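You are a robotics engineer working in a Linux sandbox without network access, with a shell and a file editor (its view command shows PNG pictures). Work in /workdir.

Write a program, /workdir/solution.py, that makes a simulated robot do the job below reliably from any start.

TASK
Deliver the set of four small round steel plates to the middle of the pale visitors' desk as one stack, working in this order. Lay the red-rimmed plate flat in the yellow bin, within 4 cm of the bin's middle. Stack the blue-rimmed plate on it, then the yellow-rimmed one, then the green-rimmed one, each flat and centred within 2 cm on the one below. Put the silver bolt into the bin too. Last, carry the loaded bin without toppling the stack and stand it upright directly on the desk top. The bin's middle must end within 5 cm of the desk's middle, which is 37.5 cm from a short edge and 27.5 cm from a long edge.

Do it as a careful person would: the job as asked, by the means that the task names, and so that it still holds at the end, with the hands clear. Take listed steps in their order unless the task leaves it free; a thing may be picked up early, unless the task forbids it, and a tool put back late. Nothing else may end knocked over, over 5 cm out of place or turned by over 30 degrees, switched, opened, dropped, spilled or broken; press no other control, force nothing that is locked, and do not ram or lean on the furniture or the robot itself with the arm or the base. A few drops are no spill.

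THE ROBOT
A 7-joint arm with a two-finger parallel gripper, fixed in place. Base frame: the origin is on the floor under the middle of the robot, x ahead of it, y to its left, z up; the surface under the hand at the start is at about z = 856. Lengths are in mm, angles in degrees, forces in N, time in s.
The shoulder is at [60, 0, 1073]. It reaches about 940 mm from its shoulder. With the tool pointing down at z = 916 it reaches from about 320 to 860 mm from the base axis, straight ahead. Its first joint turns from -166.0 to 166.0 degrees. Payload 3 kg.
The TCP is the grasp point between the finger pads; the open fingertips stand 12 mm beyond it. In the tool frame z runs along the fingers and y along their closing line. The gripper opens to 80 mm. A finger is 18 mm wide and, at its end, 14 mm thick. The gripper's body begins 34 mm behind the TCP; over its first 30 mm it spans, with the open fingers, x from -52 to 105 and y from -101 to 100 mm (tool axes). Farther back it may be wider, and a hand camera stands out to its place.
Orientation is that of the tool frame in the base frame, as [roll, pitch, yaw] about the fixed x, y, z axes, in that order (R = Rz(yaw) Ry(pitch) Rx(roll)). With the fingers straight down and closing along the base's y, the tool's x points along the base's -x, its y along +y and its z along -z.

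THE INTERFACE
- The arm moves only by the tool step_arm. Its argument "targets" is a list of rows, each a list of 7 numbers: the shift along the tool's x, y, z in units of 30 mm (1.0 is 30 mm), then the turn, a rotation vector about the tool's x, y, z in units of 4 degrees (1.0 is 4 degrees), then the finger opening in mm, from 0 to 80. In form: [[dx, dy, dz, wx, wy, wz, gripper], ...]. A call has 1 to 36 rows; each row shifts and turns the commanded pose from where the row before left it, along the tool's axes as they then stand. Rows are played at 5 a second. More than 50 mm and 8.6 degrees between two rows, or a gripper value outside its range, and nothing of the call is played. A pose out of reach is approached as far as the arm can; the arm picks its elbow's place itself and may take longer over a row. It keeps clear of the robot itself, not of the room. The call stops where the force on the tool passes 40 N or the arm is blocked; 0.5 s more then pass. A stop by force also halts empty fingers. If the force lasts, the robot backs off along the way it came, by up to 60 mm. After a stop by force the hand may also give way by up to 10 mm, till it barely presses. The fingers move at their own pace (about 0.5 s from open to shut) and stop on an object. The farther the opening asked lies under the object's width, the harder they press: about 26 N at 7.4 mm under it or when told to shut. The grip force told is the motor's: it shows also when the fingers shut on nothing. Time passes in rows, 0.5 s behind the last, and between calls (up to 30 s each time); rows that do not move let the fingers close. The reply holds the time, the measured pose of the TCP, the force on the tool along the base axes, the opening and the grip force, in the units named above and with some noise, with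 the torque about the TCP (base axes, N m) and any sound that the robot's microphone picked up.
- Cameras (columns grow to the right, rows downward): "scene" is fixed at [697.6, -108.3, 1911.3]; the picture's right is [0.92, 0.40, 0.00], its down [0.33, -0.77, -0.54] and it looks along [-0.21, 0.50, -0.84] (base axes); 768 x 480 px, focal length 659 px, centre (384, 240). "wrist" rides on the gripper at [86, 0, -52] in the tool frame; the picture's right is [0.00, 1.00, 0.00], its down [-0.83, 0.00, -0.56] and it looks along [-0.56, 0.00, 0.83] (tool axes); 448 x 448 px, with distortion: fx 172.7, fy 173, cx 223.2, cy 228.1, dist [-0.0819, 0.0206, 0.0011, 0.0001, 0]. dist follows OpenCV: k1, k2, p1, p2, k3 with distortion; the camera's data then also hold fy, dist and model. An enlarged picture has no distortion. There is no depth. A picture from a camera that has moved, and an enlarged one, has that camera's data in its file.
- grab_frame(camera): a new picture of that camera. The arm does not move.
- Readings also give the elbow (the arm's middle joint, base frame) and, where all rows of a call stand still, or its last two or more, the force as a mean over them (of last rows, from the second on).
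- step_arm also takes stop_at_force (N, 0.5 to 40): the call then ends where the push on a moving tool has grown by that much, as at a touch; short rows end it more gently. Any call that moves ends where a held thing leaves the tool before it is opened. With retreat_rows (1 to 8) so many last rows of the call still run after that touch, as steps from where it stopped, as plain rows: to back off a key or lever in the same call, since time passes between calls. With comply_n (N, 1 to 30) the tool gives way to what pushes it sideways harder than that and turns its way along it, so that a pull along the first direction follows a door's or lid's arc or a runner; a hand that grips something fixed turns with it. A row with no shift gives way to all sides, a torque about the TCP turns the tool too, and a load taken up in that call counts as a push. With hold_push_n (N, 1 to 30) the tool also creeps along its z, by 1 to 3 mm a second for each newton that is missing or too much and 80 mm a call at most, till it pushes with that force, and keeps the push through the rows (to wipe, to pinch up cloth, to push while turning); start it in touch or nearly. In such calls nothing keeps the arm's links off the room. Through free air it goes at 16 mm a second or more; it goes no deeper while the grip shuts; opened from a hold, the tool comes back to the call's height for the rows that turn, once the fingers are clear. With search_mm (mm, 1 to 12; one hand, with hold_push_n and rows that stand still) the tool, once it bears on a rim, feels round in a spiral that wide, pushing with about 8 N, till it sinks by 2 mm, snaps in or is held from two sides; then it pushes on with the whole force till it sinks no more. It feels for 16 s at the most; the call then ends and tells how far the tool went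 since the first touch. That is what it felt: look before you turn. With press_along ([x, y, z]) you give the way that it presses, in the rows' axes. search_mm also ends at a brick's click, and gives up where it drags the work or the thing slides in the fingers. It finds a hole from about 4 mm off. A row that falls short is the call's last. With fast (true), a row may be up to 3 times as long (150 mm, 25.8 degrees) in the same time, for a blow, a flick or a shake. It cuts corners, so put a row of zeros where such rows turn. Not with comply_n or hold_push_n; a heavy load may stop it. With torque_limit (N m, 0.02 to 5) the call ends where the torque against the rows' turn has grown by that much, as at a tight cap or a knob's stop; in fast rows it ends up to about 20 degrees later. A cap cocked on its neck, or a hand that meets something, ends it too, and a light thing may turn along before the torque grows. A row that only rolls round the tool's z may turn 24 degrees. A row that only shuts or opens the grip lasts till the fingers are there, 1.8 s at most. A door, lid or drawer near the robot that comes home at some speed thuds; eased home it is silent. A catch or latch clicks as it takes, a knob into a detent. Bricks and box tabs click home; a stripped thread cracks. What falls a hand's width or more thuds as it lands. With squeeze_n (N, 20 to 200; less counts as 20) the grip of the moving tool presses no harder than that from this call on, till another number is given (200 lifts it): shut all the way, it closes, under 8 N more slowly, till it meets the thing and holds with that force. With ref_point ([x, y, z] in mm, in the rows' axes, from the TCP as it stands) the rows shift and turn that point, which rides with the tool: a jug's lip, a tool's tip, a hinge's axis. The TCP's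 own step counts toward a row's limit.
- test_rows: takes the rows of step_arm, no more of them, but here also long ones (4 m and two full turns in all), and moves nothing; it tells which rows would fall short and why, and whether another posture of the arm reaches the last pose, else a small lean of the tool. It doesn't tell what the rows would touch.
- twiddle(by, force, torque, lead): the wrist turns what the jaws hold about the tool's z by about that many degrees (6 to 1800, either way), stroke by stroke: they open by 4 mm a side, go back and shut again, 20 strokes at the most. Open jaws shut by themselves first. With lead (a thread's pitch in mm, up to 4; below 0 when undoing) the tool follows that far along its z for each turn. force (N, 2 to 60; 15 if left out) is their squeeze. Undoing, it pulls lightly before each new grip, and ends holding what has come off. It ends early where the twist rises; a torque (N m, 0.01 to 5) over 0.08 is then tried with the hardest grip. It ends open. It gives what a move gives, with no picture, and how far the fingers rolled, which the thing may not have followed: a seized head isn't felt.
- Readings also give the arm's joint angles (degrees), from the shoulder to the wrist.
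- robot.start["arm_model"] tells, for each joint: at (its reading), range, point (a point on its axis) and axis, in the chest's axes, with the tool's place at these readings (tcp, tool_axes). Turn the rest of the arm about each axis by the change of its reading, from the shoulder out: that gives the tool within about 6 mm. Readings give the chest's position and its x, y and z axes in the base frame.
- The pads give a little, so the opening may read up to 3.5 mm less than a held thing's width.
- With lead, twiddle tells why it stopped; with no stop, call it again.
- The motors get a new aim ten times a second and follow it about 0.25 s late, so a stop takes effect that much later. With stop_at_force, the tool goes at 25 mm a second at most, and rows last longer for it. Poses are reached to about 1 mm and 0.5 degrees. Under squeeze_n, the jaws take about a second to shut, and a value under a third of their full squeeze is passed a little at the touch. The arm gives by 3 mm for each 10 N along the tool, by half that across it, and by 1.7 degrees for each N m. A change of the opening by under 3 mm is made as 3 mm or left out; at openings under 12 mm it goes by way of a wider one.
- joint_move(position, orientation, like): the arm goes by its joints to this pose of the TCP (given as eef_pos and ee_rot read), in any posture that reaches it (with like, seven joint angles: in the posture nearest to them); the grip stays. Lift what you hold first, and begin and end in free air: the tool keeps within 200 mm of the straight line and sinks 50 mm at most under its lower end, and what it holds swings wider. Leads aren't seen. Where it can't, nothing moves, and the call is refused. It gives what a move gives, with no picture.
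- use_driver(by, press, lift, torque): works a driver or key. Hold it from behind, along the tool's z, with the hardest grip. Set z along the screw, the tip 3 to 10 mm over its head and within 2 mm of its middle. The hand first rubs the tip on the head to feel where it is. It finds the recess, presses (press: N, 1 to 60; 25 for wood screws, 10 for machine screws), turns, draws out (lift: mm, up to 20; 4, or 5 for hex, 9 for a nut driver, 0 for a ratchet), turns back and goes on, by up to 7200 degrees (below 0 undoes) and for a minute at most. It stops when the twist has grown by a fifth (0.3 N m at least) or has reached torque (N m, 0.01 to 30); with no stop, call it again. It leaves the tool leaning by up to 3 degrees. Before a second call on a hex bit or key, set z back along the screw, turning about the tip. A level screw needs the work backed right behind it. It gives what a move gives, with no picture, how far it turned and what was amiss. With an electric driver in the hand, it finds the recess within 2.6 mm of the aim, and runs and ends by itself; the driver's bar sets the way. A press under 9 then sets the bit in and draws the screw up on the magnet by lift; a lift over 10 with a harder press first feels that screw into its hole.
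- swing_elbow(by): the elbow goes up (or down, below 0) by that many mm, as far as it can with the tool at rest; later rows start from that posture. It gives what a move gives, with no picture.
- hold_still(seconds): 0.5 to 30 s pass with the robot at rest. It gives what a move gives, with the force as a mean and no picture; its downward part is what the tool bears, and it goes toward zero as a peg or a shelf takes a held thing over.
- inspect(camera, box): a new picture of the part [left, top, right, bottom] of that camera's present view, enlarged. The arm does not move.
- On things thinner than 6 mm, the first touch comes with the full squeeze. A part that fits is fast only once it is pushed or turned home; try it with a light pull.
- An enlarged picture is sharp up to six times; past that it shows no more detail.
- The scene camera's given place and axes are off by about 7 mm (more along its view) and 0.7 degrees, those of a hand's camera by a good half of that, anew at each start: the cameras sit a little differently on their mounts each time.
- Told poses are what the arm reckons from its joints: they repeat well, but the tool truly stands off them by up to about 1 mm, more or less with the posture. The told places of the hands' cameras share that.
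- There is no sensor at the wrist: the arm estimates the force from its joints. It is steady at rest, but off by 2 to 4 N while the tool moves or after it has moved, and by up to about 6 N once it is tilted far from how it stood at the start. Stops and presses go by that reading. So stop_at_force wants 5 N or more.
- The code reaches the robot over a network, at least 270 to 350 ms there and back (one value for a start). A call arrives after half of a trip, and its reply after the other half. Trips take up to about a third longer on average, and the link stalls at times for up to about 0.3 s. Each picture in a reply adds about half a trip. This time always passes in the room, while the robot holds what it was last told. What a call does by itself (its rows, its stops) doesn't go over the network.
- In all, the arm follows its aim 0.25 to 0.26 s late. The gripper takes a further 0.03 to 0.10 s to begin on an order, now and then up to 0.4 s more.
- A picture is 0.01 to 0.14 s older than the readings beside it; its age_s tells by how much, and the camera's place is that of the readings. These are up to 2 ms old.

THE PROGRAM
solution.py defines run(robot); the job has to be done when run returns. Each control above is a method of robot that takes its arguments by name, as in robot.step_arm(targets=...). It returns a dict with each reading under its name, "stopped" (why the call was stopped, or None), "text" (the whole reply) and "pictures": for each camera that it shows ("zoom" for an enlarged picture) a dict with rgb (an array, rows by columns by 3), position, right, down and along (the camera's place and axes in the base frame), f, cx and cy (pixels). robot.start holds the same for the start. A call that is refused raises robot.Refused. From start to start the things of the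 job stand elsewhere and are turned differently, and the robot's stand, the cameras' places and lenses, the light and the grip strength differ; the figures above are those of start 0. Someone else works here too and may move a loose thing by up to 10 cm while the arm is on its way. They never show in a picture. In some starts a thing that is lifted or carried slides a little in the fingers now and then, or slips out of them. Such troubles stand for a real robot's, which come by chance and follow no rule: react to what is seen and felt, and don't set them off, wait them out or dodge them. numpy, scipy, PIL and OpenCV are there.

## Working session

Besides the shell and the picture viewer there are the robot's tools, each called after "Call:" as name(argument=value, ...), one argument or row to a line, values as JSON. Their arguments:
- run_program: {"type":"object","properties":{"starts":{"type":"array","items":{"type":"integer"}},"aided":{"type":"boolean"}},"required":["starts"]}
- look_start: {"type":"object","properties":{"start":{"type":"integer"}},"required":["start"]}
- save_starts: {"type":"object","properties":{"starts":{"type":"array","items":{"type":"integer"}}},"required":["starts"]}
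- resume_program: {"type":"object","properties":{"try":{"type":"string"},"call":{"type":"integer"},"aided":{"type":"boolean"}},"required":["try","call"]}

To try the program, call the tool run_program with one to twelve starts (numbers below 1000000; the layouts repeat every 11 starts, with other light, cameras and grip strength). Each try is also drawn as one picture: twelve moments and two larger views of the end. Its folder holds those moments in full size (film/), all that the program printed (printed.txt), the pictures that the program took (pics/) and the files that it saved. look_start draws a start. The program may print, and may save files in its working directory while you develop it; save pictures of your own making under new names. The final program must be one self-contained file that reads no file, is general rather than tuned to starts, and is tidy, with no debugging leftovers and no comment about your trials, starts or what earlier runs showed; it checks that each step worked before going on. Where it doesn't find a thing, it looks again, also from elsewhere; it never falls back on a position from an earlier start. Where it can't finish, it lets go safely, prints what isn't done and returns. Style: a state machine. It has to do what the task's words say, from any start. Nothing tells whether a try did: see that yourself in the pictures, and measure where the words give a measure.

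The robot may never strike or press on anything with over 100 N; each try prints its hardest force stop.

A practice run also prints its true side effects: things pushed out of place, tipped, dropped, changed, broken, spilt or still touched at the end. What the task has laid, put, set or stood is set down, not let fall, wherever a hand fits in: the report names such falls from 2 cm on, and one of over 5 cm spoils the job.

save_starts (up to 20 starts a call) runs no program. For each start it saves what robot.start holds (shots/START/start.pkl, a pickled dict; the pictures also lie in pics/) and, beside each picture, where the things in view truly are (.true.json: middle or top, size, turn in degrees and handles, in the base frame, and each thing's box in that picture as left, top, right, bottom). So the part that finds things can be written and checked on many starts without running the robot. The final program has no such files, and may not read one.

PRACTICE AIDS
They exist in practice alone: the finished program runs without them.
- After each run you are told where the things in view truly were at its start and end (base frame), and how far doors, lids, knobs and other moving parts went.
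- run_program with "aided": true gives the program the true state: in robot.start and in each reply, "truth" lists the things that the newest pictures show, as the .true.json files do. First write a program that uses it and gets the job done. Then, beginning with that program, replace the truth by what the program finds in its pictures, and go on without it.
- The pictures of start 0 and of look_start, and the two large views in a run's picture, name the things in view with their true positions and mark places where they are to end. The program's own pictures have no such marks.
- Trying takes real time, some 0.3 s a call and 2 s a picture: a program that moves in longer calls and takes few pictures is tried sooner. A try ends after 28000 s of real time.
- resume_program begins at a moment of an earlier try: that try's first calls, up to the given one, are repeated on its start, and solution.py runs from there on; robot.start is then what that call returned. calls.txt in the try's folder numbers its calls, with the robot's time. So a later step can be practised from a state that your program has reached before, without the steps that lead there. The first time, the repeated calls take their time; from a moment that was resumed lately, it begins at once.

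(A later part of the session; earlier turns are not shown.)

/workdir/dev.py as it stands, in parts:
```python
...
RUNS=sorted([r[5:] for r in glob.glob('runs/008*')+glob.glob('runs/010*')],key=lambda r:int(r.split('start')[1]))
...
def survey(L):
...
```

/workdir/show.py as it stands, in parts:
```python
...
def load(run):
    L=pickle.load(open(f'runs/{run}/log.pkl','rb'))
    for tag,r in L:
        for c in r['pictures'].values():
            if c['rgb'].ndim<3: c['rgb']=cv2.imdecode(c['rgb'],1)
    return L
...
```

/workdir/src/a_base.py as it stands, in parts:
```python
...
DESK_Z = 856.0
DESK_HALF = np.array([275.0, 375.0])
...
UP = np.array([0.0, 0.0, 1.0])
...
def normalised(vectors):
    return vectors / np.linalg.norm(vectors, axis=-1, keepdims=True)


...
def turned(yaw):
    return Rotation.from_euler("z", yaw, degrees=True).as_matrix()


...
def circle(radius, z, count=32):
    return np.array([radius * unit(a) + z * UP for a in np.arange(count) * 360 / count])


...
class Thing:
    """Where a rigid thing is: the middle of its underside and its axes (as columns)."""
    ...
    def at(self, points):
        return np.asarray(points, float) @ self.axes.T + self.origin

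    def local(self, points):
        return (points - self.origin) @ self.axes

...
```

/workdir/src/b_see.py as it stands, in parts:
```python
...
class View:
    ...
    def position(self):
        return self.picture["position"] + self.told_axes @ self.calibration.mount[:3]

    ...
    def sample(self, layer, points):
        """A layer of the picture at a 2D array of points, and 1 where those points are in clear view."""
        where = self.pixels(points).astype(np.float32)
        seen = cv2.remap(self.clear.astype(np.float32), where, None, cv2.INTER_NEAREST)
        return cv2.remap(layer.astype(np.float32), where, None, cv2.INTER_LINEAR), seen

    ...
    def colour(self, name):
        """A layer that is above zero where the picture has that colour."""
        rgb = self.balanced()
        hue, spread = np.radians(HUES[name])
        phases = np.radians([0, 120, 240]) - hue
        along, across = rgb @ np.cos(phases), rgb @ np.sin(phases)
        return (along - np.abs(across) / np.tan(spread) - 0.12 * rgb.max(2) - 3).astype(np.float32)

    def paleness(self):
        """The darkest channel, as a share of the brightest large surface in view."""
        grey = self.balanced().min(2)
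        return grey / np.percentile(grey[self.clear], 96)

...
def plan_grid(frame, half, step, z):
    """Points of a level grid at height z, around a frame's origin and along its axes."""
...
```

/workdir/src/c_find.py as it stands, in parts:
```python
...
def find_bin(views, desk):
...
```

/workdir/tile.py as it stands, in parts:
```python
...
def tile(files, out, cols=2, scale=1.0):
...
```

```bash
cd /workdir; cat aided2.py
```

```text
import cv2
import itertools, pickle
import numpy as np
from scipy.spatial.transform import Rotation

def unit(deg): return np.array([np.cos(np.radians(deg)), np.sin(np.radians(deg))])
def bearing(v): return np.degrees(np.arctan2(v[1], v[0]))
def wrap(a, period=360.0): return (a + period / 2) % period - period / 2
def pose(xy, z, yaw, pitch=0.0, roll=0.0): return np.array([xy[0], xy[1], z, yaw, pitch, roll], float)
def axes(q):
    return (Rotation.from_euler('xyz', [180, 0, q[3]], degrees=True) * Rotation.from_euler('YX', q[4:6], degrees=True)).as_matrix()
SHOULDER = np.array([60., 0, 1073])
def wrist_of(q):
    z = axes(q)[:, 2]; top = q[:3] - 207 * z; out = top - SHOULDER; out -= z * (out @ z)
    return top - 88 * out / np.linalg.norm(out)
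def twist_of(q): return bearing(q[:2] - SHOULDER[:2]) + 180 - q[3]
def reachable(q): return np.linalg.norm(wrist_of(q) - SHOULDER) < 706 and -192 < twist_of(q) < 100

def hand(gap):
    h = gap / 2
    b = [(-22, 22, -102, 102, -60, -34), (-31, 31, -104, 106, -125, -60), (-52, -29, -15, 15, -83, -46), (84, 108, -15, 15, -80, -48),
         (74, 111, -15, 15, -84, -58), (28, 84, -7, 7, -100, -67), (-46, 46, -90, 46, -270, -110)]
    for x, y0, y1, z0, z1 in ((9.5, h, h + 14, -6, 12), (10, h + 4, h + 20, -14, -6), (11, h + 8, h + 26, -34, -14)):
        b += [(-x, x, y0, y1, z0, z1), (-x, x, -y1, -y0, z0, z1)]
    return np.array(b, float).reshape(-1, 3, 2)
def block(x0, x1, y0, y1, z0, z1, s=5.):
    g = np.stack(np.meshgrid(*[np.linspace(a, b, int(np.ceil((b - a) / s)) + 1) for a, b in ((x0, x1), (y0, y1), (z0, z1))], indexing='ij'), -1)
    m = np.ones(g.shape[:3], bool); m[1:-1, 1:-1, 1:-1] = False
    return g[m]
def drum(r, z0, z1, s=5.):
    return np.array([[*(rr * unit(a)), z] for z in np.linspace(z0, z1, int(np.ceil((z1 - z0) / s)) + 1) for rr in ((r,) if z < z1 else np.arange(r, 0, -s)) for a in np.arange(0, 360, np.degrees(s / rr))])
def placed(pts, p, yaw=0.): return pts @ Rotation.from_euler('z', yaw, degrees=True).as_matrix().T + p
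BIN = np.vstack([block(-100, 100, 71, 75, 0, 70), block(-100, 100, -75, -71, 0, 70), block(96, 100, -75, 75, 0, 70), block(84, 96, -71, 71, 55, 63),
                 block(-100, -96, -75, 75, 0, 39), block(-100, -96, 58, 75, 39, 70), block(-100, -96, -75, -58, 39, 70)])
PLATE = np.vstack([drum(27, 0, 5), drum(20, 5, 12)])
def box_gap(boxes, local):
    d = np.maximum(boxes[:, None, :, 0] - local, local - boxes[:, None, :, 1])
    return (np.linalg.norm(np.maximum(d, 0), axis=2) + np.minimum(d.max(2), 0)).min()
CORNERS = np.array(list(itertools.product((0, 1), repeat=3)))

class Lost(Exception): pass

class Job:
    def __init__(s, robot):
        s.robot = robot; s.r = robot.start; s.q = pose(s.r['eef_pos'], s.r['eef_pos'][2], 180); s.log = []; s.T = {}; s.discs = None; s.g = 80
        s.note(robot.start); s.z = 856.; s.log.append(('start', robot.start)); s.scale = None
    def note(s, r):
        if 'truth' not in r: return
        d = [t for t in r['truth'] if t['name'] == 'stop disc']
        if len(d) == 4:
            old = s.discs; s.discs = d
        elif d and s.discs:
            old = list(s.discs)
            idx = min(itertools.combinations(range(4), len(d)), key=lambda c: sum(min(np.linalg.norm(np.subtract(s.discs[i]['centre'], t['centre'])), 150) for i, t in zip(c, d)))
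            for i, t in zip(idx, d): s.discs[i] = t
        else: old = None
        for k in range(4 if old else 0):
            if np.linalg.norm(np.subtract(old[k]['centre'], s.discs[k]['centre'])[:2]) > 6 and k != getattr(s, 'cur', None): print('  MOVED disc', k, old[k]['centre'], s.discs[k]['centre'], 'tcp', s.q.round())
        for t in r['truth']:
            n = t['name']
            if n != 'stop disc':
                if n in s.T and 'centre' in t and np.linalg.norm(np.subtract(t['centre'], s.T[n]['centre'])[:2]) > 4 and n != getattr(s, 'cur', None) and getattr(s, 'cur', None) != 'worn end mill bin': print('  MOVED', n, s.T[n]['centre'], t['centre'], t.get('yaw'), 'tcp', s.q.round())
                s.T[n] = t
    def look(s, tag, zoom=None):
        r = s.robot.grab_frame(camera='wrist'); s.note(r); r['read'] = {k: s.r[k] for k in ('eef_pos', 'ee_rot', 'finger_gap', 'time')}; r['discs'] = list(s.discs or []); r['T'] = dict(s.T); s.log.append((tag, r))
        if zoom is not None:
            c = r['pictures']['wrist']; d = zoom - c['position']; uu = c['cx'] + c['f'] * (d @ c['right']) / (d @ c['along']); vv = c['cy'] + c['f'] * (d @ c['down']) / (d @ c['along'])
            h = int(np.clip(c['f'] * 70 / (d @ c['along']), 38, 120)); uu, vv = np.clip([uu, vv], h, 448 - h).astype(int).tolist()
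            z = s.robot.inspect(camera='wrist', box=[uu - h, vv - h, uu + h, vv + h]); z['read'] = r['read']; z['discs'] = r['discs']; z['T'] = r['T']; s.log.append((tag + '_zoom', z))
    def go(s, path, g=None, step=45., turn=8., still=0, **kw):
        g = s.g = s.g if g is None else g
        path = np.atleast_2d(path); last = s.q; way = []
        for q in path:
            n = int(max(1, np.ceil(np.linalg.norm(q[:3] - last[:3]) / step), np.ceil(np.abs(q[3:] - last[3:]).sum() / turn)))
            way += [last + (q - last) * (i + 1) / n for i in range(n)]; last = q
        p, R = np.array(s.r['eef_pos']), Rotation.from_euler('xyz', s.r['ee_rot'], degrees=True).as_matrix(); rows = []
        for q in way:
            A = axes(q); rows.append([*(R.T @ (q[:3] - p) / 30), *(Rotation.from_matrix(R.T @ A).as_rotvec(degrees=True) / 4), g]); p, R = q[:3], A
        rows += [[0] * 6 + [g]] * still
        for k in range(0, len(rows), 36):
            s.r = s.robot.step_arm(targets=[[float(v) for v in x] for x in rows[k:k + 36]], **kw)
            if s.r['stopped']: break
        s.q = way[-1].copy()
        if s.r['stopped']:
            A = Rotation.from_euler('xyz', s.r['ee_rot'], degrees=True).as_matrix()
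            s.q = min(way, key=lambda q: np.linalg.norm(q[:3] - s.r['eef_pos']) + 100 * np.abs(axes(q) - A).sum()).copy(); s.q[:3] = s.r['eef_pos']
        s.note(s.r)
        extra = [l for l in s.r['text'].split('\n') if not l.startswith(('time', 'eef', 'ee_', 'force', 'torque', 'finger', 'grasp', 'joint', 'elbow', 'chest'))]
        if 0: print(s.r['time'], s.q.round().astype(int), 'err', (s.r['eef_pos'] - s.q[:3]).round(1), 'F', s.r['force'], s.r['finger_gap'], s.r['grasp_force'], 'j7', s.r['joint angles'][6], *extra, s.held())
        if s.r['stopped']: print('STOP', s.log[-1][0], s.r['stopped'][:40], 'of', len(rows), s.q.round().astype(int))
        if s.r['stopped'] and 'left the tool' in s.r['stopped']: raise Lost
        return s.r
    def held(s):
        c = getattr(s, 'cur', None)
        if c is None: return ''
        t = s.discs[c] if isinstance(c, int) else s.T[c]
        return 'rel %s tilt %s' % ((axes(s.q).T @ (np.array(t['centre']) - s.r['eef_pos'])).round(), t['tilt'])
    def rel(s, c, z):
        t = s.discs[c] if isinstance(c, int) else s.T[c]; d = axes(s.q).T @ (np.array(t['centre']) - s.r['eef_pos'])
        if np.abs(d - [0, 0, z]).max() > 2.5 or t['tilt'] > 5: print('SLID', c, s.held())
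    def grip(s, g, n=1):
        s.g = g; s.r = s.robot.step_arm(targets=[[0.] * 6 + [g]] * n); s.note(s.r); 0 and print('   grip', s.r['finger_gap'], s.r['grasp_force'], s.r['stopped'] or '', s.held())
    def bin(s):
        t = s.T['worn end mill bin']; return np.array(t['centre']) - [0, 0, 35], t['yaw'] + 90.
    def cloud(s, skip=()):
        c = [placed(BIN, *s.bin())] if 'bin' not in skip else []
        if s.scale is None: s.scale = placed(block(-128, 92, -85, 85, -18, 0, 8), *s.bin())
        c.append(s.scale)
        c += [placed(PLATE, np.array(t['centre']) - [0, 0, 6]) for k, t in enumerate(s.discs) if k not in skip]
        for n, t in s.T.items():
            if n in ('potted plant', 'bowl of dried flowers'): c.append(placed(drum(t['size'][0] / 2 + 8, 0, t['size'][2] + 5, 8), [*t['centre'][:2], 856]))
            if n == 'leaflet box' or (n == 'bolt' and n not in skip):
                h = np.array(t['size']) / 2; c.append(placed(block(-h[0], h[0], -h[1], h[1], -h[2], h[2], 6), t['centre'], t['yaw']))
        return np.vstack(c)
    def room(s, q, boxes, cloud):
        R = axes(q); near = cloud[(np.abs(cloud[:, :2] - q[:2]).max(1) < 260) & (cloud[:, 2] > q[2] - 75)]
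        best = 60.
        if len(near): best = min(best, box_gap(boxes, (near - q[:3]) @ R), np.linalg.norm(near - wrist_of(q), axis=1).min() - 70)
        pts = np.take_along_axis(boxes[:7, None], CORNERS[None, :, :, None], 3).reshape(-1, 3) @ R.T + q[:3]
        return min(best, pts[:, 2].min() - s.z, 325 - ((pts[:, :2] - s.C) @ s.b).max())
    def route(s, goal, boxes, cloud, lowest, margin=12):
        n = int(max(np.linalg.norm(goal[:2] - s.q[:2]) / 15, np.abs(goal[3:] - s.q[3:]).sum() / 6)) + 2
        way = np.linspace(s.q, goal, n)
        for q in way:
            q[2] = lowest
            while q[2] < s.z + 230 and s.room(q, boxes, cloud) < margin: q[2] += 6
        z = way[:, 2]; z = np.max([z, np.r_[z[1:], z[-1]], np.r_[z[0], z[:-1]]], 0)
        z = np.max(z[None] - 12 * np.abs(np.arange(n)[:, None] - np.arange(n)), 1); way[:, 2] = z
        return way
    def reach(s, q):
        q = q.copy()
        while np.linalg.norm(wrist_of(q) - SHOULDER) > 700: q[:2] -= 5 * unit(bearing(q[:2] - SHOULDER[:2]))
        return q
    def travel(s, goal, g):
        top = max(s.z + 200, goal[2])
        a = s.q.copy(); a[2] = max(a[2], s.z + 200); b = goal.copy(); b[2] = top
        s.go([s.reach(a)], step=30); s.go([s.reach(b), goal], g)
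    def survey(s):
        t = s.T['visitor counter']; s.C = np.array(t['top'][:2]); s.a = unit(t['yaw'] + 180); s.b = unit(t['yaw'] + 90); w = t['yaw'] + 270
        for k, (da, db, z, yaw, pitch) in enumerate([(0, -110, 340, 0, 0), (110, -70, 320, -60, 0), (0, 70, 260, 150, -25), (-130, 0, 300, 90, -10)][i] for i in (1, 0, 3, 2)):
            q = s.reach(pose(s.C + da * s.a + db * s.b, s.z + z, w + yaw, -pitch)); s.go(q, 80); s.look('survey%d' % k)
    def choose(s, cands, gap, cloud, want=14):
        best = None
        for cost, q in sorted(cands, key=lambda c: c[0]):
            if best and cost - want > best[0]: break
            up = q.copy(); up[2] += 60
            if not (reachable(q) and reachable(up)): continue
            c = s.room(q, hand(gap), cloud); v = cost - min(c, want) + (100 if c < 4 else 0)
            if best is None or v < best[0]: best = (v, q, c)
        0 and print('  chose', best[1].round(), 'room', round(best[2], 1)); return best[1]
    def plate(s, k):
        s.cur = None
        for _ in range(4):
            P = np.array(s.discs[k]['centre'])
            q = s.choose([(abs(y - 135) / 30, pose(P, P[2] + 14, y)) for y in range(130, 440, 10)], 60, s.cloud([k]))
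            up = s.reach(q + [0, 0, 170, 0, 0, 0]); s.travel(up, 80); s.look('hover%d' % k, P)
            if np.linalg.norm(P - s.discs[k]['centre']) > 3: continue
            s.go(q + [0, 0, 60, 0, 0, 0], 60); s.look('near%d' % k)
            if np.linalg.norm(P - s.discs[k]['centre']) <= 3: break
        s.go(q + [0, 0, 14, 0, 0, 0], step=25); s.go(q, step=7); s.look('down%d' % k)
        if np.linalg.norm(P - s.discs[k]['centre']) > 4: s.go(q + [0, 0, 60, 0, 0, 0], 60); return s.plate(k)
        s.cur = k; s.grip(0); s.look('grip%d' % k)
        B, yaw = s.bin(); T = B[:2] - 23 * unit(yaw) + 16 * unit(yaw + 90) if k == 0 else np.array(s.discs[k - 1]['centre'][:2])
        top = B[2] + 4 if k == 0 else s.discs[k - 1]['centre'][2] + 6
        goal = pose(T, top + 20.5, yaw + 90)
        boxes = np.vstack([hand(38), np.array([[[-27, 27], [-27, 27], [8, 20.]]])])
        porch = pose(T - 150 * unit(yaw), 945, yaw + 90)
        s.go(s.route(porch, boxes, s.cloud([k]), s.z + 40), step=25); s.go(porch, step=20); s.look('porch%d' % k)
        if np.linalg.norm(s.bin()[0] - B) > 4:
            s.go(porch + [0, 0, 100, 0, 0, 0]); s.look('binmoved'); B, yaw = s.bin(); T = B[:2] - 23 * unit(yaw) + 16 * unit(yaw + 90) if k == 0 else np.array(s.discs[k - 1]['centre'][:2])
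            top = B[2] + 4 if k == 0 else s.discs[k - 1]['centre'][2] + 6
            goal = pose(T, top + 20.5, yaw + 90); s.go(pose(T, 1045, yaw + 90))
        s.go(pose(T, 945, yaw + 90), step=15)
        s.look('held%d' % k); s.rel(k, 14)
        s.go(goal + [0, 0, 6, 0, 0, 0], step=15); s.go(goal, step=2); s.grip(48); s.cur = None
        s.go(goal + [0, 0, 70 - 6 * k, 0, 0, 0], step=20); s.look('placed%d' % k, np.array([*T, top]))
        s.go(pose(B[:2] - 75 * unit(yaw), s.z + 190, yaw + 180), 80); s.look('front%d' % k, np.array([*T, top]))
    def bolt(s):
        for _ in range(3):
            s.cur = None
            for _ in range(4):
                t = s.T['bolt']; P = np.array(t['centre'])
                cands = [(abs(m) / 3 + abs(p) / 3 + 15 * bool(p) + abs(y + m - 315) / 100, pose(P[:2] + (12 * np.sin(np.radians(p)) - 6 * np.sign(p)) * -unit(y + m), s.z + 1.5 + 12 * np.cos(np.radians(p)) + 9.5 * abs(np.sin(np.radians(p))), y + m, p))
                         for y in t['yaw'] + 180 * np.arange(-1, 5) for m in (0, -15, 15, -30, 30, -42, 42) for p in (0, 15, 25, 32, 38, -15, -25)]
                q = s.choose(cands, 50, s.cloud(['bolt']))
                up = s.reach(q + [0, 0, 170, 0, 0, 0]); s.travel(up, 80); s.look('hoverbolt', P)
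                if np.linalg.norm(P - s.T['bolt']['centre']) > 3: continue
                s.go(q + [0, 0, 60, 0, 0, 0], 50); s.look('nearbolt', P)
                if np.linalg.norm(P - s.T['bolt']['centre']) <= 3: break
            s.go(q + [0, 0, 14, 0, 0, 0], step=25); s.go(q, step=7); s.look('downbolt')
            if np.linalg.norm(P - s.T['bolt']['centre']) > 4: s.go(q + [0, 0, 60, 0, 0, 0], 50); return s.bolt()
            s.cur = 'bolt'; s.grip(0); s.look('gripbolt')
            boxes = np.vstack([hand(16), np.array([[[-30, 30], [-10, 10], [-4, 13.]]])])
            if q[4] == 0: break
            goal = q.copy(); goal[:2] = s.C + 50 * s.b + 40 * s.a
            s.go(s.route(goal, boxes, s.cloud(['bolt']), q[2] + 20), step=25); s.go(goal + [0, 0, 6, 0, 0, 0], step=15); s.go(goal, step=2); s.grip(30); s.cur = None; s.go(goal + [0, 0, 60, 0, 0, 0]); s.look('fetched')
        B, yaw = s.bin(); cloud = s.cloud(['bolt']); cloud = cloud[cloud[:, 2] > B[2] + 3]
        def at(v, u, y): return pose(B[:2] + v * unit(yaw) - u * unit(yaw + 90), B[2] + 4 + 17, yaw + 270 + y)
        opts = [(min(s.room(at(*o), boxes, cloud), min(s.room(at(*o) + [0, 0, dz, 0, 0, 0], boxes, cloud) for dz in (20, 35))), o) for o in itertools.product(range(-64, -44, 4), range(22, 42, 4), (-20, -10, 0, 10, 20))]
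        c, o = max(opts); 0 and print('  bolt place', c, o); goal = at(*o)
        s.go(s.route(goal, boxes, cloud, s.z + 35), step=25); s.look('heldbolt'); s.rel('bolt', 5)
        s.go(goal + [0, 0, 6, 0, 0, 0], step=15); s.go(goal, step=2); s.grip(16); s.cur = None
        s.go(goal + [0, 0, 100, 0, 0, 0], step=20); s.look('placedbolt')
    def carry(s):
        s.cur = None
        B, yaw = s.bin()
        s.travel(pose(B[:2] - 75 * unit(yaw), s.z + 190, yaw + 180), 80); s.look('loaded', B + [0, 0, 20])
        B, yaw = s.bin(); G = B[:2] - 18 * unit(yaw) + 73 * unit(yaw + 90)
        q = pose(G, B[2] + 52, yaw + 180); 0 and print('  room', s.room(q, hand(20), s.cloud(['bin'])))
        s.go(q + [0, 0, 70, 0, 0, 0], 20); s.look('wall'); s.go(q + [0, 0, 30, 0, 0, 0], step=20); s.go(q, step=10); s.cur = 'worn end mill bin'; s.grip(0, 3)
        s.go(q + [0, 0, 22, 0, 0, 0], step=3, still=3); s.look('lifted')
        y2 = bearing(s.b) + 5; G2 = s.C - 18 * unit(y2) + 73 * unit(y2 + 90); q2 = pose(G2, q[2] + 22, y2 + 180); 0 and print('  room', s.room(q2 - [0, 0, 40, 0, 0, 0], hand(20), s.cloud(['bin', 0, 1, 2, 3, 'bolt'])))
        s.go(q2, step=10, turn=1.5); s.look('carried'); print('bin', s.held())
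        q2[2] = s.z + 52; s.go(q2, step=3, still=3); s.grip(20); s.cur = None; s.go(q2 + [0, 0, 100, 0, 0, 0], step=15)
        s.go(pose(s.C - 75 * unit(y2), s.z + 190, y2 + 180), 80); s.look('end', np.array([*s.C, 880]))


def run(robot):
    j = Job(robot)
    try:
        j.survey()
        for step in [lambda k=k: j.plate(k) for k in range(4)] + [j.bolt, j.carry]:
            for _ in range(4):
                try:
                    step(); break
                except Lost:
                    j.look('lost'); j.go(j.q + [0, 0, 90, 0, 0, 0], 80); j.look('lost2')
                    t = j.discs[j.cur] if isinstance(j.cur, int) else j.T[j.cur]; print('  LOST', j.cur, t['centre'], t['tilt'])
                    if t['tilt'] > 8 or (j.cur != 'worn end mill bin' and t['centre'][2] > 870): return
        print('done', j.r['time'])
    finally:
        for tag, r in j.log:
            for c in r['pictures'].values(): c['rgb'] = cv2.imencode('.png', c['rgb'])[1]
        pickle.dump(j.log, open('log.pkl', 'wb'))
```

```bash
cd /workdir; cat show.py tile.py t3.py t4.py t5.py; python -c "
import json;d=json.load(open('shots/1/pics/000_scene.true.json')) if False else None
" ; ls shots/1 shots/1/pics; ls runs
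```

```text
import pickle,sys,cv2,numpy as np
from tile import tile
def load(run):
    L=pickle.load(open(f'runs/{run}/log.pkl','rb'))
    for tag,r in L:
        for c in r['pictures'].values():
            if c['rgb'].ndim<3: c['rgb']=cv2.imdecode(c['rgb'],1)
    return L
if __name__=='__main__':
    ims=[]
    for run in sys.argv[1].split(','):
        for tag,r in load(run):
            if any(tag==p or (p.endswith('*') and tag.startswith(p[:-1])) for p in sys.argv[2].split(',')):
                for k,c in r['pictures'].items():
                    im=np.ascontiguousarray(c['rgb'][...,::-1]); cv2.putText(im,run[9:]+' '+tag,(4,14),0,.5,(255,0,255),1); ims.append(im)
    tile(ims,'/tmp/t.png',int(sys.argv[3]),float(sys.argv[4]))
import sys, cv2, numpy as np
def tile(files, out, cols=2, scale=1.0):
    ims=[cv2.imread(f) if isinstance(f,str) else f for f in files]
    h=max(i.shape[0] for i in ims); w=max(i.shape[1] for i in ims)
    rows=(len(ims)+cols-1)//cols
    m=np.zeros((rows*h,cols*w,3),np.uint8)
    for k,i in enumerate(ims):
        m[k//cols*h:k//cols*h+i.shape[0],k%cols*w:k%cols*w+i.shape[1]]=i
    if scale!=1: m=cv2.resize(m,None,fx=scale,fy=scale,interpolation=cv2.INTER_AREA if scale<1 else cv2.INTER_CUBIC)
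    cv2.imwrite(out,m)
if __name__=='__main__':
    tile(sys.argv[4:],sys.argv[1],int(sys.argv[2]),float(sys.argv[3]))
from dev import *
import collections
E=collections.defaultdict(list); ims=[]
for run in RUNS:
    L=load(run); cal,S,V,desk,plates=survey(L)
    b=max(find_bin(V,desk),key=lambda x:x[1].sum())[0]; tb=S[-1]['T']['worn end mill bin']; E['bin survey'].append(np.r_[b.at([0,0,35])-tb['centre'],b.yaw-45,b.tilt])
    ent=[(t,r,mk(r,cal)) for t,r in L if 'read' in r]; byt={}
    for t,r,v in ent:
        byt[t]=v; R=Rotation.from_euler('xyz',r['read']['ee_rot'],degrees=True).as_matrix(); tb=r['T']['worn end mill bin']; B=Thing(np.array(tb['centre'])-[0,0,35],turned(tb['yaw']+90))
        p=t.rstrip('0123')
        if p in ('front','porch','held','placed','heldbolt','placedbolt','loaded','end','wall','lifted','carried'):
            g=replace(B); g.origin=g.origin+[4,-3,0]; f,s=fit_bin([v],g,(20,20,1,.5,.5,5) if p not in('lifted','carried') else (10,10,10,4,4,4)); E['bin '+p].append(np.r_[B.local(f.origin),f.yaw-B.yaw,f.tilt,s])
        if p in ('grip','held','porch'):
            k=int(t[-1]); c=np.array(r['discs'][k]['centre'])-[0,0,6]
            if np.linalg.norm(c-r['read']['eef_pos'])>25: continue
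            f,s=fit_plate([v],ORDER[k],Thing(np.array(r['read']['eef_pos'])-[0,0,20],np.eye(3)),np.array([5,5,3,10,10,0])); E['hand '+p].append(np.r_[(f.origin-c)@R,((f.origin-r['read']['eef_pos'])@R)[1],f.tilt,s])
        if t.startswith('front') and t.endswith('zoom'):
            k=int(t[5]); c=np.array(r['discs'][k]['centre'])-[0,0,6]
            if c[2]<870: continue
            for name,vs in (('front',[byt[t[:6]]]),('frontzoom',[v]),('placed',[byt['placed%d'%k]]),('both',[v,byt['placed%d'%k]])):
                f,s=fit_plate(vs,ORDER[k],Thing(c+[3,3,0],np.eye(3)),ANYHOW); E['stack %s %s'%(name,'yellow' if k==2 else '')].append(np.r_[f.origin-c,f.tilt,s.mean()])
for p in sorted(E): print(p,len(E[p]),*np.percentile(E[p],[0,10,50,90,100],axis=0).T)
from dev import *
ims=[]; import collections; G=collections.defaultdict(list)
for run in RUNS:
    L=load(run); cal,S,V,desk,plates=survey(L)
    for t,r in L:
        if t.startswith('hover') and t.endswith('zoom') and t[5]!='b':
            v=mk(r,cal); k=int(t[5]); c=np.array(r['discs'][k]['centre'])-[0,0,6]; f,s=fit_plate([v],ORDER[k],Thing(c,np.eye(3)),ON_LEVEL)
            gaps,n,pts,num=match_outline(v,f,OUTLINES[ORDER[k]],1.5); loc=f.local(pts+v.position); mm=gaps*np.linalg.norm(pts,axis=1)
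            for l,m,q in zip(loc,mm,num): G[(q//100>0,round(l[2]))].append(m)
    c=np.array(S[-1]['T']['bolt']['centre']); grid=plan_grid(Thing(c,np.eye(3)),(60,60),.6,862)
    vs=V+[mk(r,cal) for t,r in L if t in('hoverbolt','hoverbolt_zoom','nearbolt','downbolt')][:4]
    row=[v.sample(v.picture['rgb'][...,::-1],grid)[0].astype(np.uint8) for v in vs]; ims+=row+[row[0]*0]*(8-len(row))
tile(ims,'/tmp/t.png',8,.7)
for k in sorted(G):
    if len(G[k])>500: print(k,len(G[k]),np.percentile(G[k],[10,50,90]).round(2).tolist())
from dev import *
import collections
E=collections.defaultdict(list); ims=[]
def err(f,s,t):
    B=Thing(np.array(t['centre']),turned(t['yaw'])); return np.r_[B.local(f.origin)[:2],wrap(f.yaw-B.yaw),100*s] if f is not None else np.zeros(4)+99
for run in RUNS:
    L=load(run); cal,S,V,desk,plates=survey(L); t=S[-1]['T']['bolt']; t0=time.time()
    for tag,r in L:
        if tag.endswith('zoom') and ('bolt' in tag or tag.startswith(('loaded','end'))):
            v=mk(r,cal); t=r['T']['bolt']; c=np.array(t['centre'])-[0,0,9]; t0=time.time()
            f,s,rough,thread,ends=fit_bolt(v,c+[5,5,0]); print(run[9:],tag,err(f,s,t),np.round(ends),round(time.time()-t0,2))
            ims.append(cv2.merge([(rough*255).astype(np.uint8),(thread*255).astype(np.uint8),(thread*255).astype(np.uint8)]))
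        elif tag.endswith('zoom') and tag[:5] in ('hover','front'):
            v=mk(r,cal); c=np.array(r['discs'][int(tag[5])]['centre'])-[0,0,6]; E[tag[:5]].append(fit_bolt(v,c)[1]*100)
for p in sorted(E): print(p,len(E[p]),np.percentile(E[p],[0,10,50,90,100]))
tile(ims,'/tmp/t.png',10,1)
shots/1:
pics
start.pkl

shots/1/pics:
000_scene.json
000_scene.png
000_scene.true.json
000_wrist.json
000_wrist.png
000_wrist.true.json
002_start0
003_start0
004_start0
005_start0
006_start8
007_start0
008_start0
008_start1
008_start2
009_start0
009_start2
010_start10
010_start11
010_start12
010_start13
010_start14
010_start3
010_start4
010_start5
010_start6
010_start7
010_start8
010_start9
```

View /workdir/start0/pics/000_scene.png

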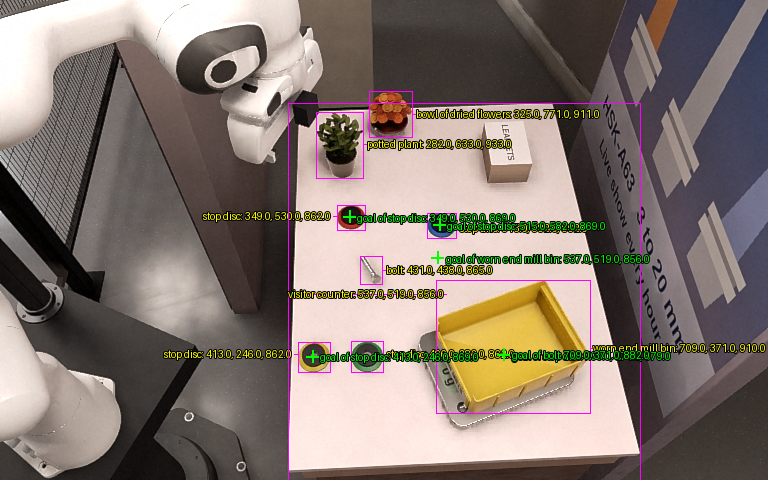

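```bash
cd /workdir; cat > lay.py <<'E'
from dev import *
for run in RUNS:
    L=load(run); S=[r for t,r in L if t.startswith('survey')]; T=S[-1]['T']; d=T['visitor counter']
    D=Thing(np.array(d['top'],float),turned(d['yaw']+90))
    f=lambda t:tuple(D.local(np.array(t['centre'],float))[:2].round().astype(int).tolist())
    print(run[9:],'desk',d['top'][:2],'bin',f(T['worn end mill bin']),T['worn end mill bin']['yaw']+90,'P',[f(x) for x in S[-1]['discs']],'bolt',f(T['bolt']),T['bolt']['yaw'],[(n[:4],f(T[n])) for n in T if n in('potted plant','bowl of dried flowers','leaflet box')])
print(T.keys()); print(T['leaflet box'],T['potted plant'],T['bowl of dried flowers'],T['bolt'])
E
python lay.py; python show.py 008_start1,010_start5 'survey*' 4 1.0
```

```text
0 desk [537.0, 519.0] bin (90, -208) 45.0 P [(-164, 92), (8, 66), (-231, -191), (-141, -195)] bolt (-131, -26) 142.0 [('pott', (-179, 214)), ('bowl', (-80, 319)), ('leaf', (149, 218))]
1 desk [501.0, 484.0] bin (87, -202) 45.0 P [(-172, 124), (16, -85), (-231, -174), (-213, -327)] bolt (230, 33) -89.0 [('pott', (-182, 221)), ('bowl', (-82, 325)), ('leaf', (149, 217))]
2 desk [501.0, 484.0] bin (114, -276) 45.0 P [(54, -79), (-71, -147), (-194, -249), (-186, -156)] bolt (160, -28) 106.0 [('pott', (-156, 147)), ('bowl', (-57, 251)), ('leaf', (149, 217))]
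3 desk [536.0, 519.0] bin (109, -265) 45.0 P [(-203, -86), (-19, 87), (-78, -72), (-216, -279)] bolt (18, -120) -131.0 [('pott', (-159, 159)), ('bowl', (-60, 263)), ('leaf', (149, 217))]
4 desk [501.0, 484.0] bin (68, -244) 45.0 P [(18, -40), (-94, -122), (-194, -56), (-165, -267)] bolt (167, -76) 77.0 [('pott', (-201, 178)), ('bowl', (-101, 283)), ('leaf', (149, 217))]
5 desk [501.0, 413.0] bin (88, -203) 45.0 P [(-40, 139), (-99, -33), (-123, -181), (-216, -321)] bolt (112, 92) -177.0 [('pott', (-181, 220)), ('bowl', (-82, 325)), ('leaf', (149, 217))]
6 desk [466.0, 448.0] bin (64, -245) 45.0 P [(-234, -32), (16, 175), (-195, -302), (-141, -109)] bolt (240, -24) -115.0 [('pott', (-205, 178)), ('bowl', (-105, 282)), ('leaf', (149, 217))]
7 desk [501.0, 484.0] bin (55, -248) 45.0 P [(-110, -20), (22, 45), (-174, -158), (-148, -265)] bolt (-52, -65) -141.0 [('pott', (-214, 175)), ('bowl', (-115, 278)), ('leaf', (149, 217))]
8 desk [537.0, 448.0] bin (111, -271) 45.0 P [(-76, -105), (117, 69), (-210, -120), (-81, -267)] bolt (205, 32) 153.0 [('pott', (-158, 151)), ('bowl', (-58, 256)), ('leaf', (149, 218))]
9 desk [501.0, 554.0] bin (115, -281) 45.0 P [(77, -27), (-74, -4), (-218, -263), (-189, -148)] bolt (39, 50) 105.0 [('pott', (-153, 142)), ('bowl', (-54, 247)), ('leaf', (149, 217))]
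10 desk [501.0, 484.0] bin (89, -207) 45.0 P [(-65, 197), (-61, -74), (-220, -237), (-118, -261)] bolt (-58, 74) 79.0 [('pott', (-179, 216)), ('bowl', (-80, 320)), ('leaf', (149, 217))]
11 desk [536.0, 519.0] bin (91, -209) 45.0 P [(-163, 92), (9, 66), (-230, -191), (-140, -195)] bolt (-131, -26) 142.0 [('pott', (-178, 214)), ('bowl', (-79, 319)), ('leaf', (149, 217))]
12 desk [501.0, 484.0] bin (88, -203) 45.0 P [(-172, 124), (16, -86), (-230, -175), (-213, -327)] bolt (230, 33) -90.0 [('pott', (-182, 221)), ('bowl', (-82, 325)), ('leaf', (149, 217))]
13 desk [501.0, 484.0] bin (114, -276) 45.0 P [(54, -79), (-71, -147), (-194, -249), (-186, -156)] bolt (160, -28) 106.0 [('pott', (-156, 147)), ('bowl', (-57, 251)), ('leaf', (149, 217))]
14 desk [537.0, 519.0] bin (109, -265) 45.0 P [(-204, -85), (-19, 87), (-78, -73), (-217, -279)] bolt (17, -120) -131.0 [('pott', (-160, 159)), ('bowl', (-61, 263)), ('leaf', (149, 218))]
dict_keys(['mill bin', 'bolt', 'worn end mill bin', 'visitor counter', 'potted plant', 'bowl of dried flowers', 'leaflet box', 'bench scale', 'bench scale tare button'])
{'name': 'leaflet box', 'centre': [575.0, 780.0, 886.0], 'size': [110.0, 80.0, 60.0], 'yaw': -64.0, 'tilt': 0, 'foot_top_z': [856.0, 916.0]} {'name': 'potted plant', 'centre': [323.0, 592.0, 933.0], 'size': [96.0, 91.0, 155.0], 'yaw': -45.0, 'tilt': 0, 'foot_top_z': [856.0, 1011.0]} {'name': 'bowl of dried flowers', 'centre': [367.0, 729.0, 911.0], 'size': [84.0, 80.0, 110.0], 'yaw': -45.0, 'tilt': 0, 'foot_top_z': [856.0, 966.0]} {'name': 'bolt', 'centre': [605.0, 419.0, 865.0], 'size': [58.0, 20.0, 17.0], 'yaw': -131.0, 'tilt': 0, 'foot_top_z': [856.0, 873.0]}
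```

View /tmp/t.png

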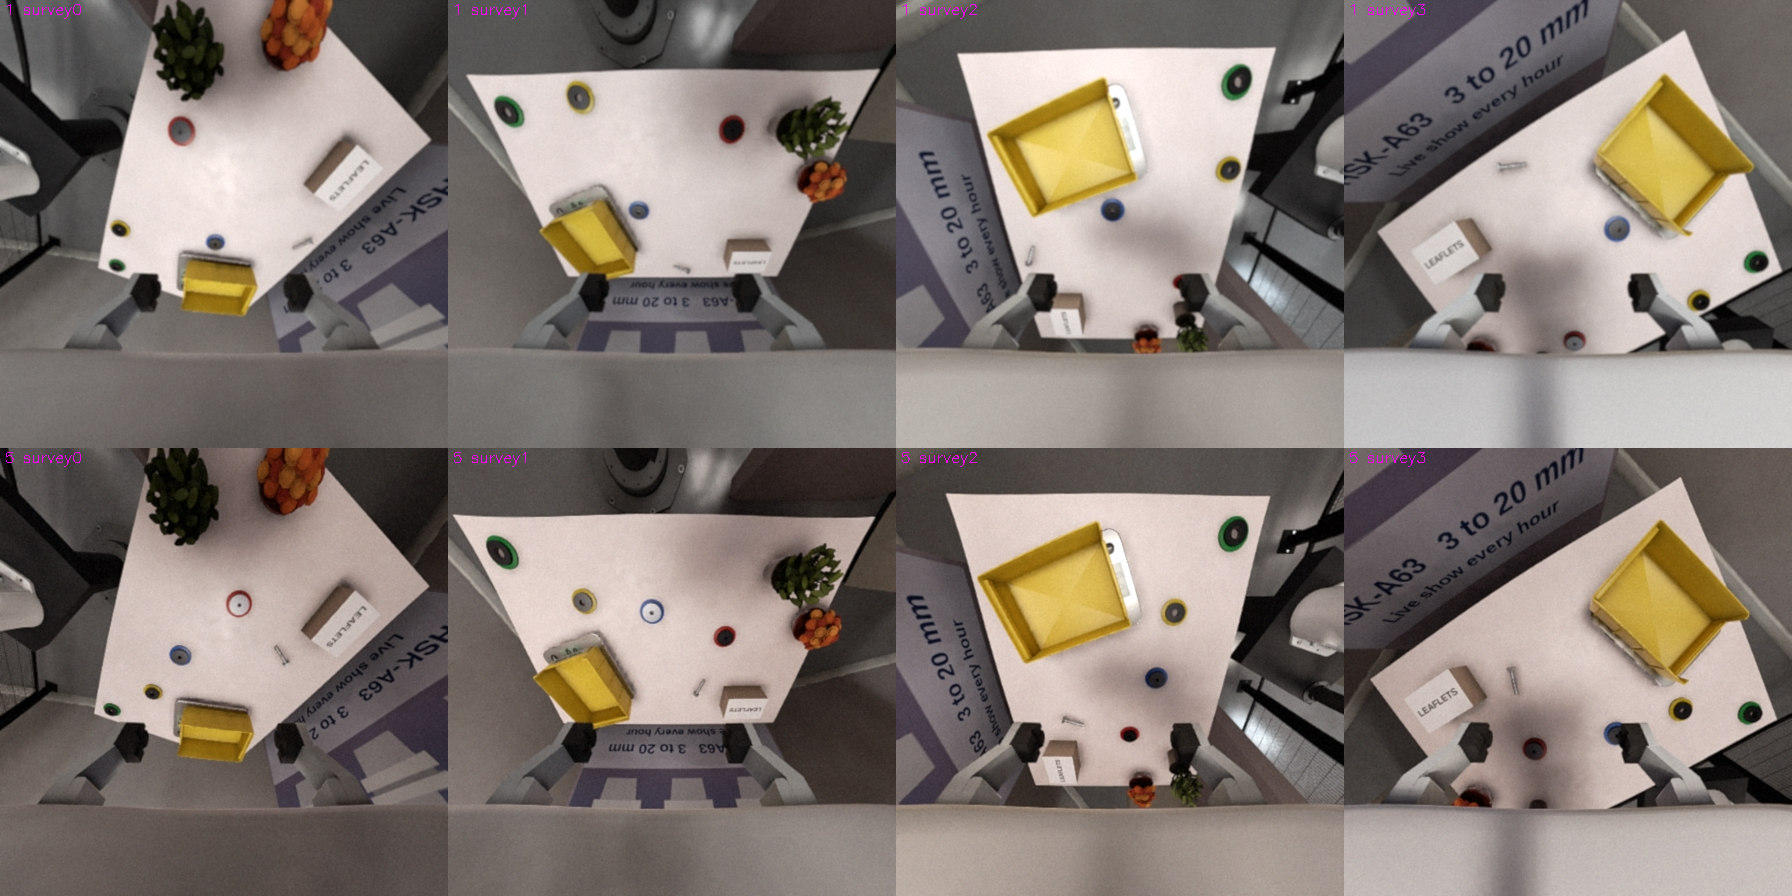

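```bash
cd /workdir; cat > src/e_clutter.py <<'E'


def bare_desk(view, grid):
    """Where a view shows the empty desk top on a plan grid; a pale patch behind a brown side may be a box's lid."""
    pale, seen = view.sample(cv2.erode(view.paleness(), np.ones((3, 3))), grid)
    bare = (pale > 0.5) & (seen > 0)
    side = cv2.erode(view.colour("brown"), np.ones((2, 2))) > 0
    inward = normalised((view.position - grid) * [1, 1, 0] + 1e-9)
    for distance in range(0, 170, 5):
        bare &= view.sample(side, grid + distance * inward)[0] < 0.5
    return bare


def find_clutter(views, desk, explained):
    """Points that fill whatever else may stand on the desk: the space through which no view sees the bare top."""
    step = 5
    grid = plan_grid(desk, DESK_HALF, step, DESK_Z)
    bares = [bare_desk(view, grid).astype(np.float32) for view in views]
    layers = []
    for height in range(0, 170, step):
        solid = ~explained(grid)
        for view, bare in zip(views, bares):
            behind = view.position + (grid + height * UP - view.position) / (1 - height / (view.position[2] - DESK_Z))
            cells = (desk.local(behind)[..., :2] + DESK_HALF) / step
            solid &= cv2.remap(bare, cells[..., ::-1].astype(np.float32), None, cv2.INTER_NEAREST) == 0
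        if layers:
            solid &= cv2.dilate(layers[-1], cv2.getStructuringElement(cv2.MORPH_CROSS, (3, 3))) > 0
        else:
            solid = cv2.morphologyEx(solid.astype(np.uint8), cv2.MORPH_OPEN, np.ones((6, 6)), borderValue=0)
        layers.append(solid.astype(np.uint8))
    return grid, np.array(layers)
E
echo "exec(open('src/e_clutter.py').read())" >> dev.py
cat > t6.py <<'E'
from dev import *
ims=[]
for run in RUNS[:12]:
    L=load(run); cal,S,V,desk,plates=survey(L); T=S[-1]['T']
    b=max(find_bin(V,desk),key=lambda x:x[1].sum())[0]
    def explained(g):
        l=b.local(g); m=(np.abs(l[...,0]+14)<114+30)&(np.abs(l[...,1])<85+30)
        for p in plates: m|=np.linalg.norm((g-p[0][0].origin)[...,:2],axis=-1)<40
        return m
    t0=time.time(); grid,lay=find_clutter(V,desk,explained); H=(lay*np.arange(1,len(lay)+1)[:,None,None]).max(0)*5; print(time.time()-t0)
    im=cv2.applyColorMap((H*1.5).astype(np.uint8),cv2.COLORMAP_JET); im[H==0]=255; im=cv2.resize(im,None,fx=3,fy=3,interpolation=cv2.INTER_NEAREST)
    px=lambda p:((desk.local(np.array(p,float))[:2]+DESK_HALF)/5*3+1)[::-1].astype(int)
    for n in('potted plant','bowl of dried flowers'): cv2.circle(im,px(T[n]['centre']),int(T[n]['size'][0]/2*.6),(0,0,0))
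    for n in('leaflet box','bolt'):
        t=T[n]; B=Thing(np.array(t['centre']),turned(t['yaw'])); h=np.array(t['size'])/2; cv2.polylines(im,[np.array([px(B.at(h*s)) for s in((1,1,0),(1,-1,0),(-1,-1,0),(-1,1,0))])],True,(0,0,0))
    for p in plates: cv2.circle(im,px(p[0][0].origin),16,(0,0,0))
    im[0]=0; im[:,0]=0; ims.append(im)
tile(ims,'/tmp/t.png',4,1)
E
python t6.py | tail -2
```

```text
0.4554009437561035
0.43880581855773926
```

View /tmp/t.png

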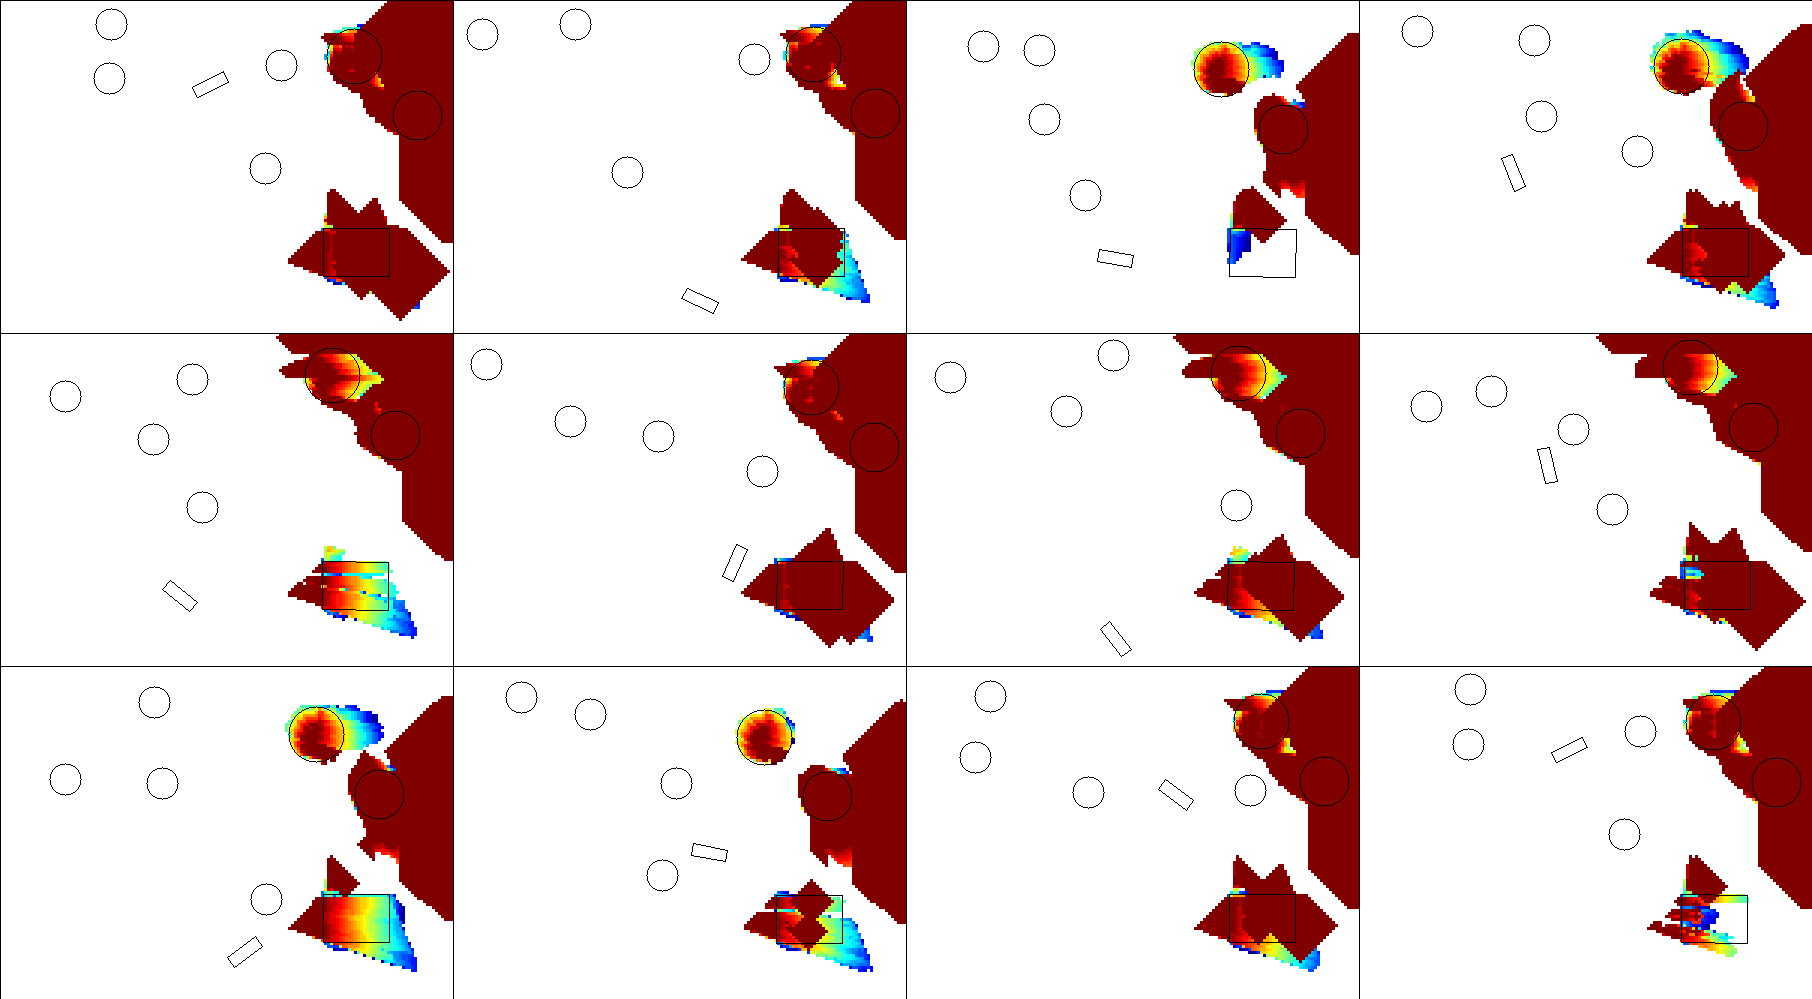

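```bash
cd /workdir; cat > src/e_clutter.py <<'E'


def find_clutter(views, desk, explained):
    """Points that fill whatever else may stand on the desk: the space through which no view sees the bare top."""
    step = 5
    grid = plan_grid(desk, DESK_HALF, step, DESK_Z)
    bares = []
    for view in views:
        pale, seen = view.sample(cv2.erode(view.paleness(), np.ones((3, 3))), grid)
        bares.append(cv2.erode(((pale > THR) * seen).astype(np.float32), np.ones((ER, ER))))
    layers = []
    for height in range(0, 170, step):
        solid = ~explained(grid)
        for view, bare in zip(views, bares):
            behind = view.position + (grid + height * UP - view.position) / (1 - height / (view.position[2] - DESK_Z))
            cells = (desk.local(behind)[..., :2] + DESK_HALF) / step
            solid &= cv2.remap(bare, cells[..., ::-1].astype(np.float32), None, cv2.INTER_NEAREST) == 0
        if layers:
            solid &= cv2.dilate(layers[-1], np.ones((3, 3))) & cv2.dilate(layers[0], cv2.getStructuringElement(cv2.MORPH_ELLIPSE, (9, 9))) > 0
        layers.append(solid.astype(np.uint8))
    return grid, np.array(layers)
E
sed -i '2i THR=float(sys.argv[1]); ER=int(sys.argv[2]); import dev; dev.THR=THR; dev.ER=ER' t6.py; python t6.py 0.55 1| tail -1
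```

```text
0.2834351062774658
```

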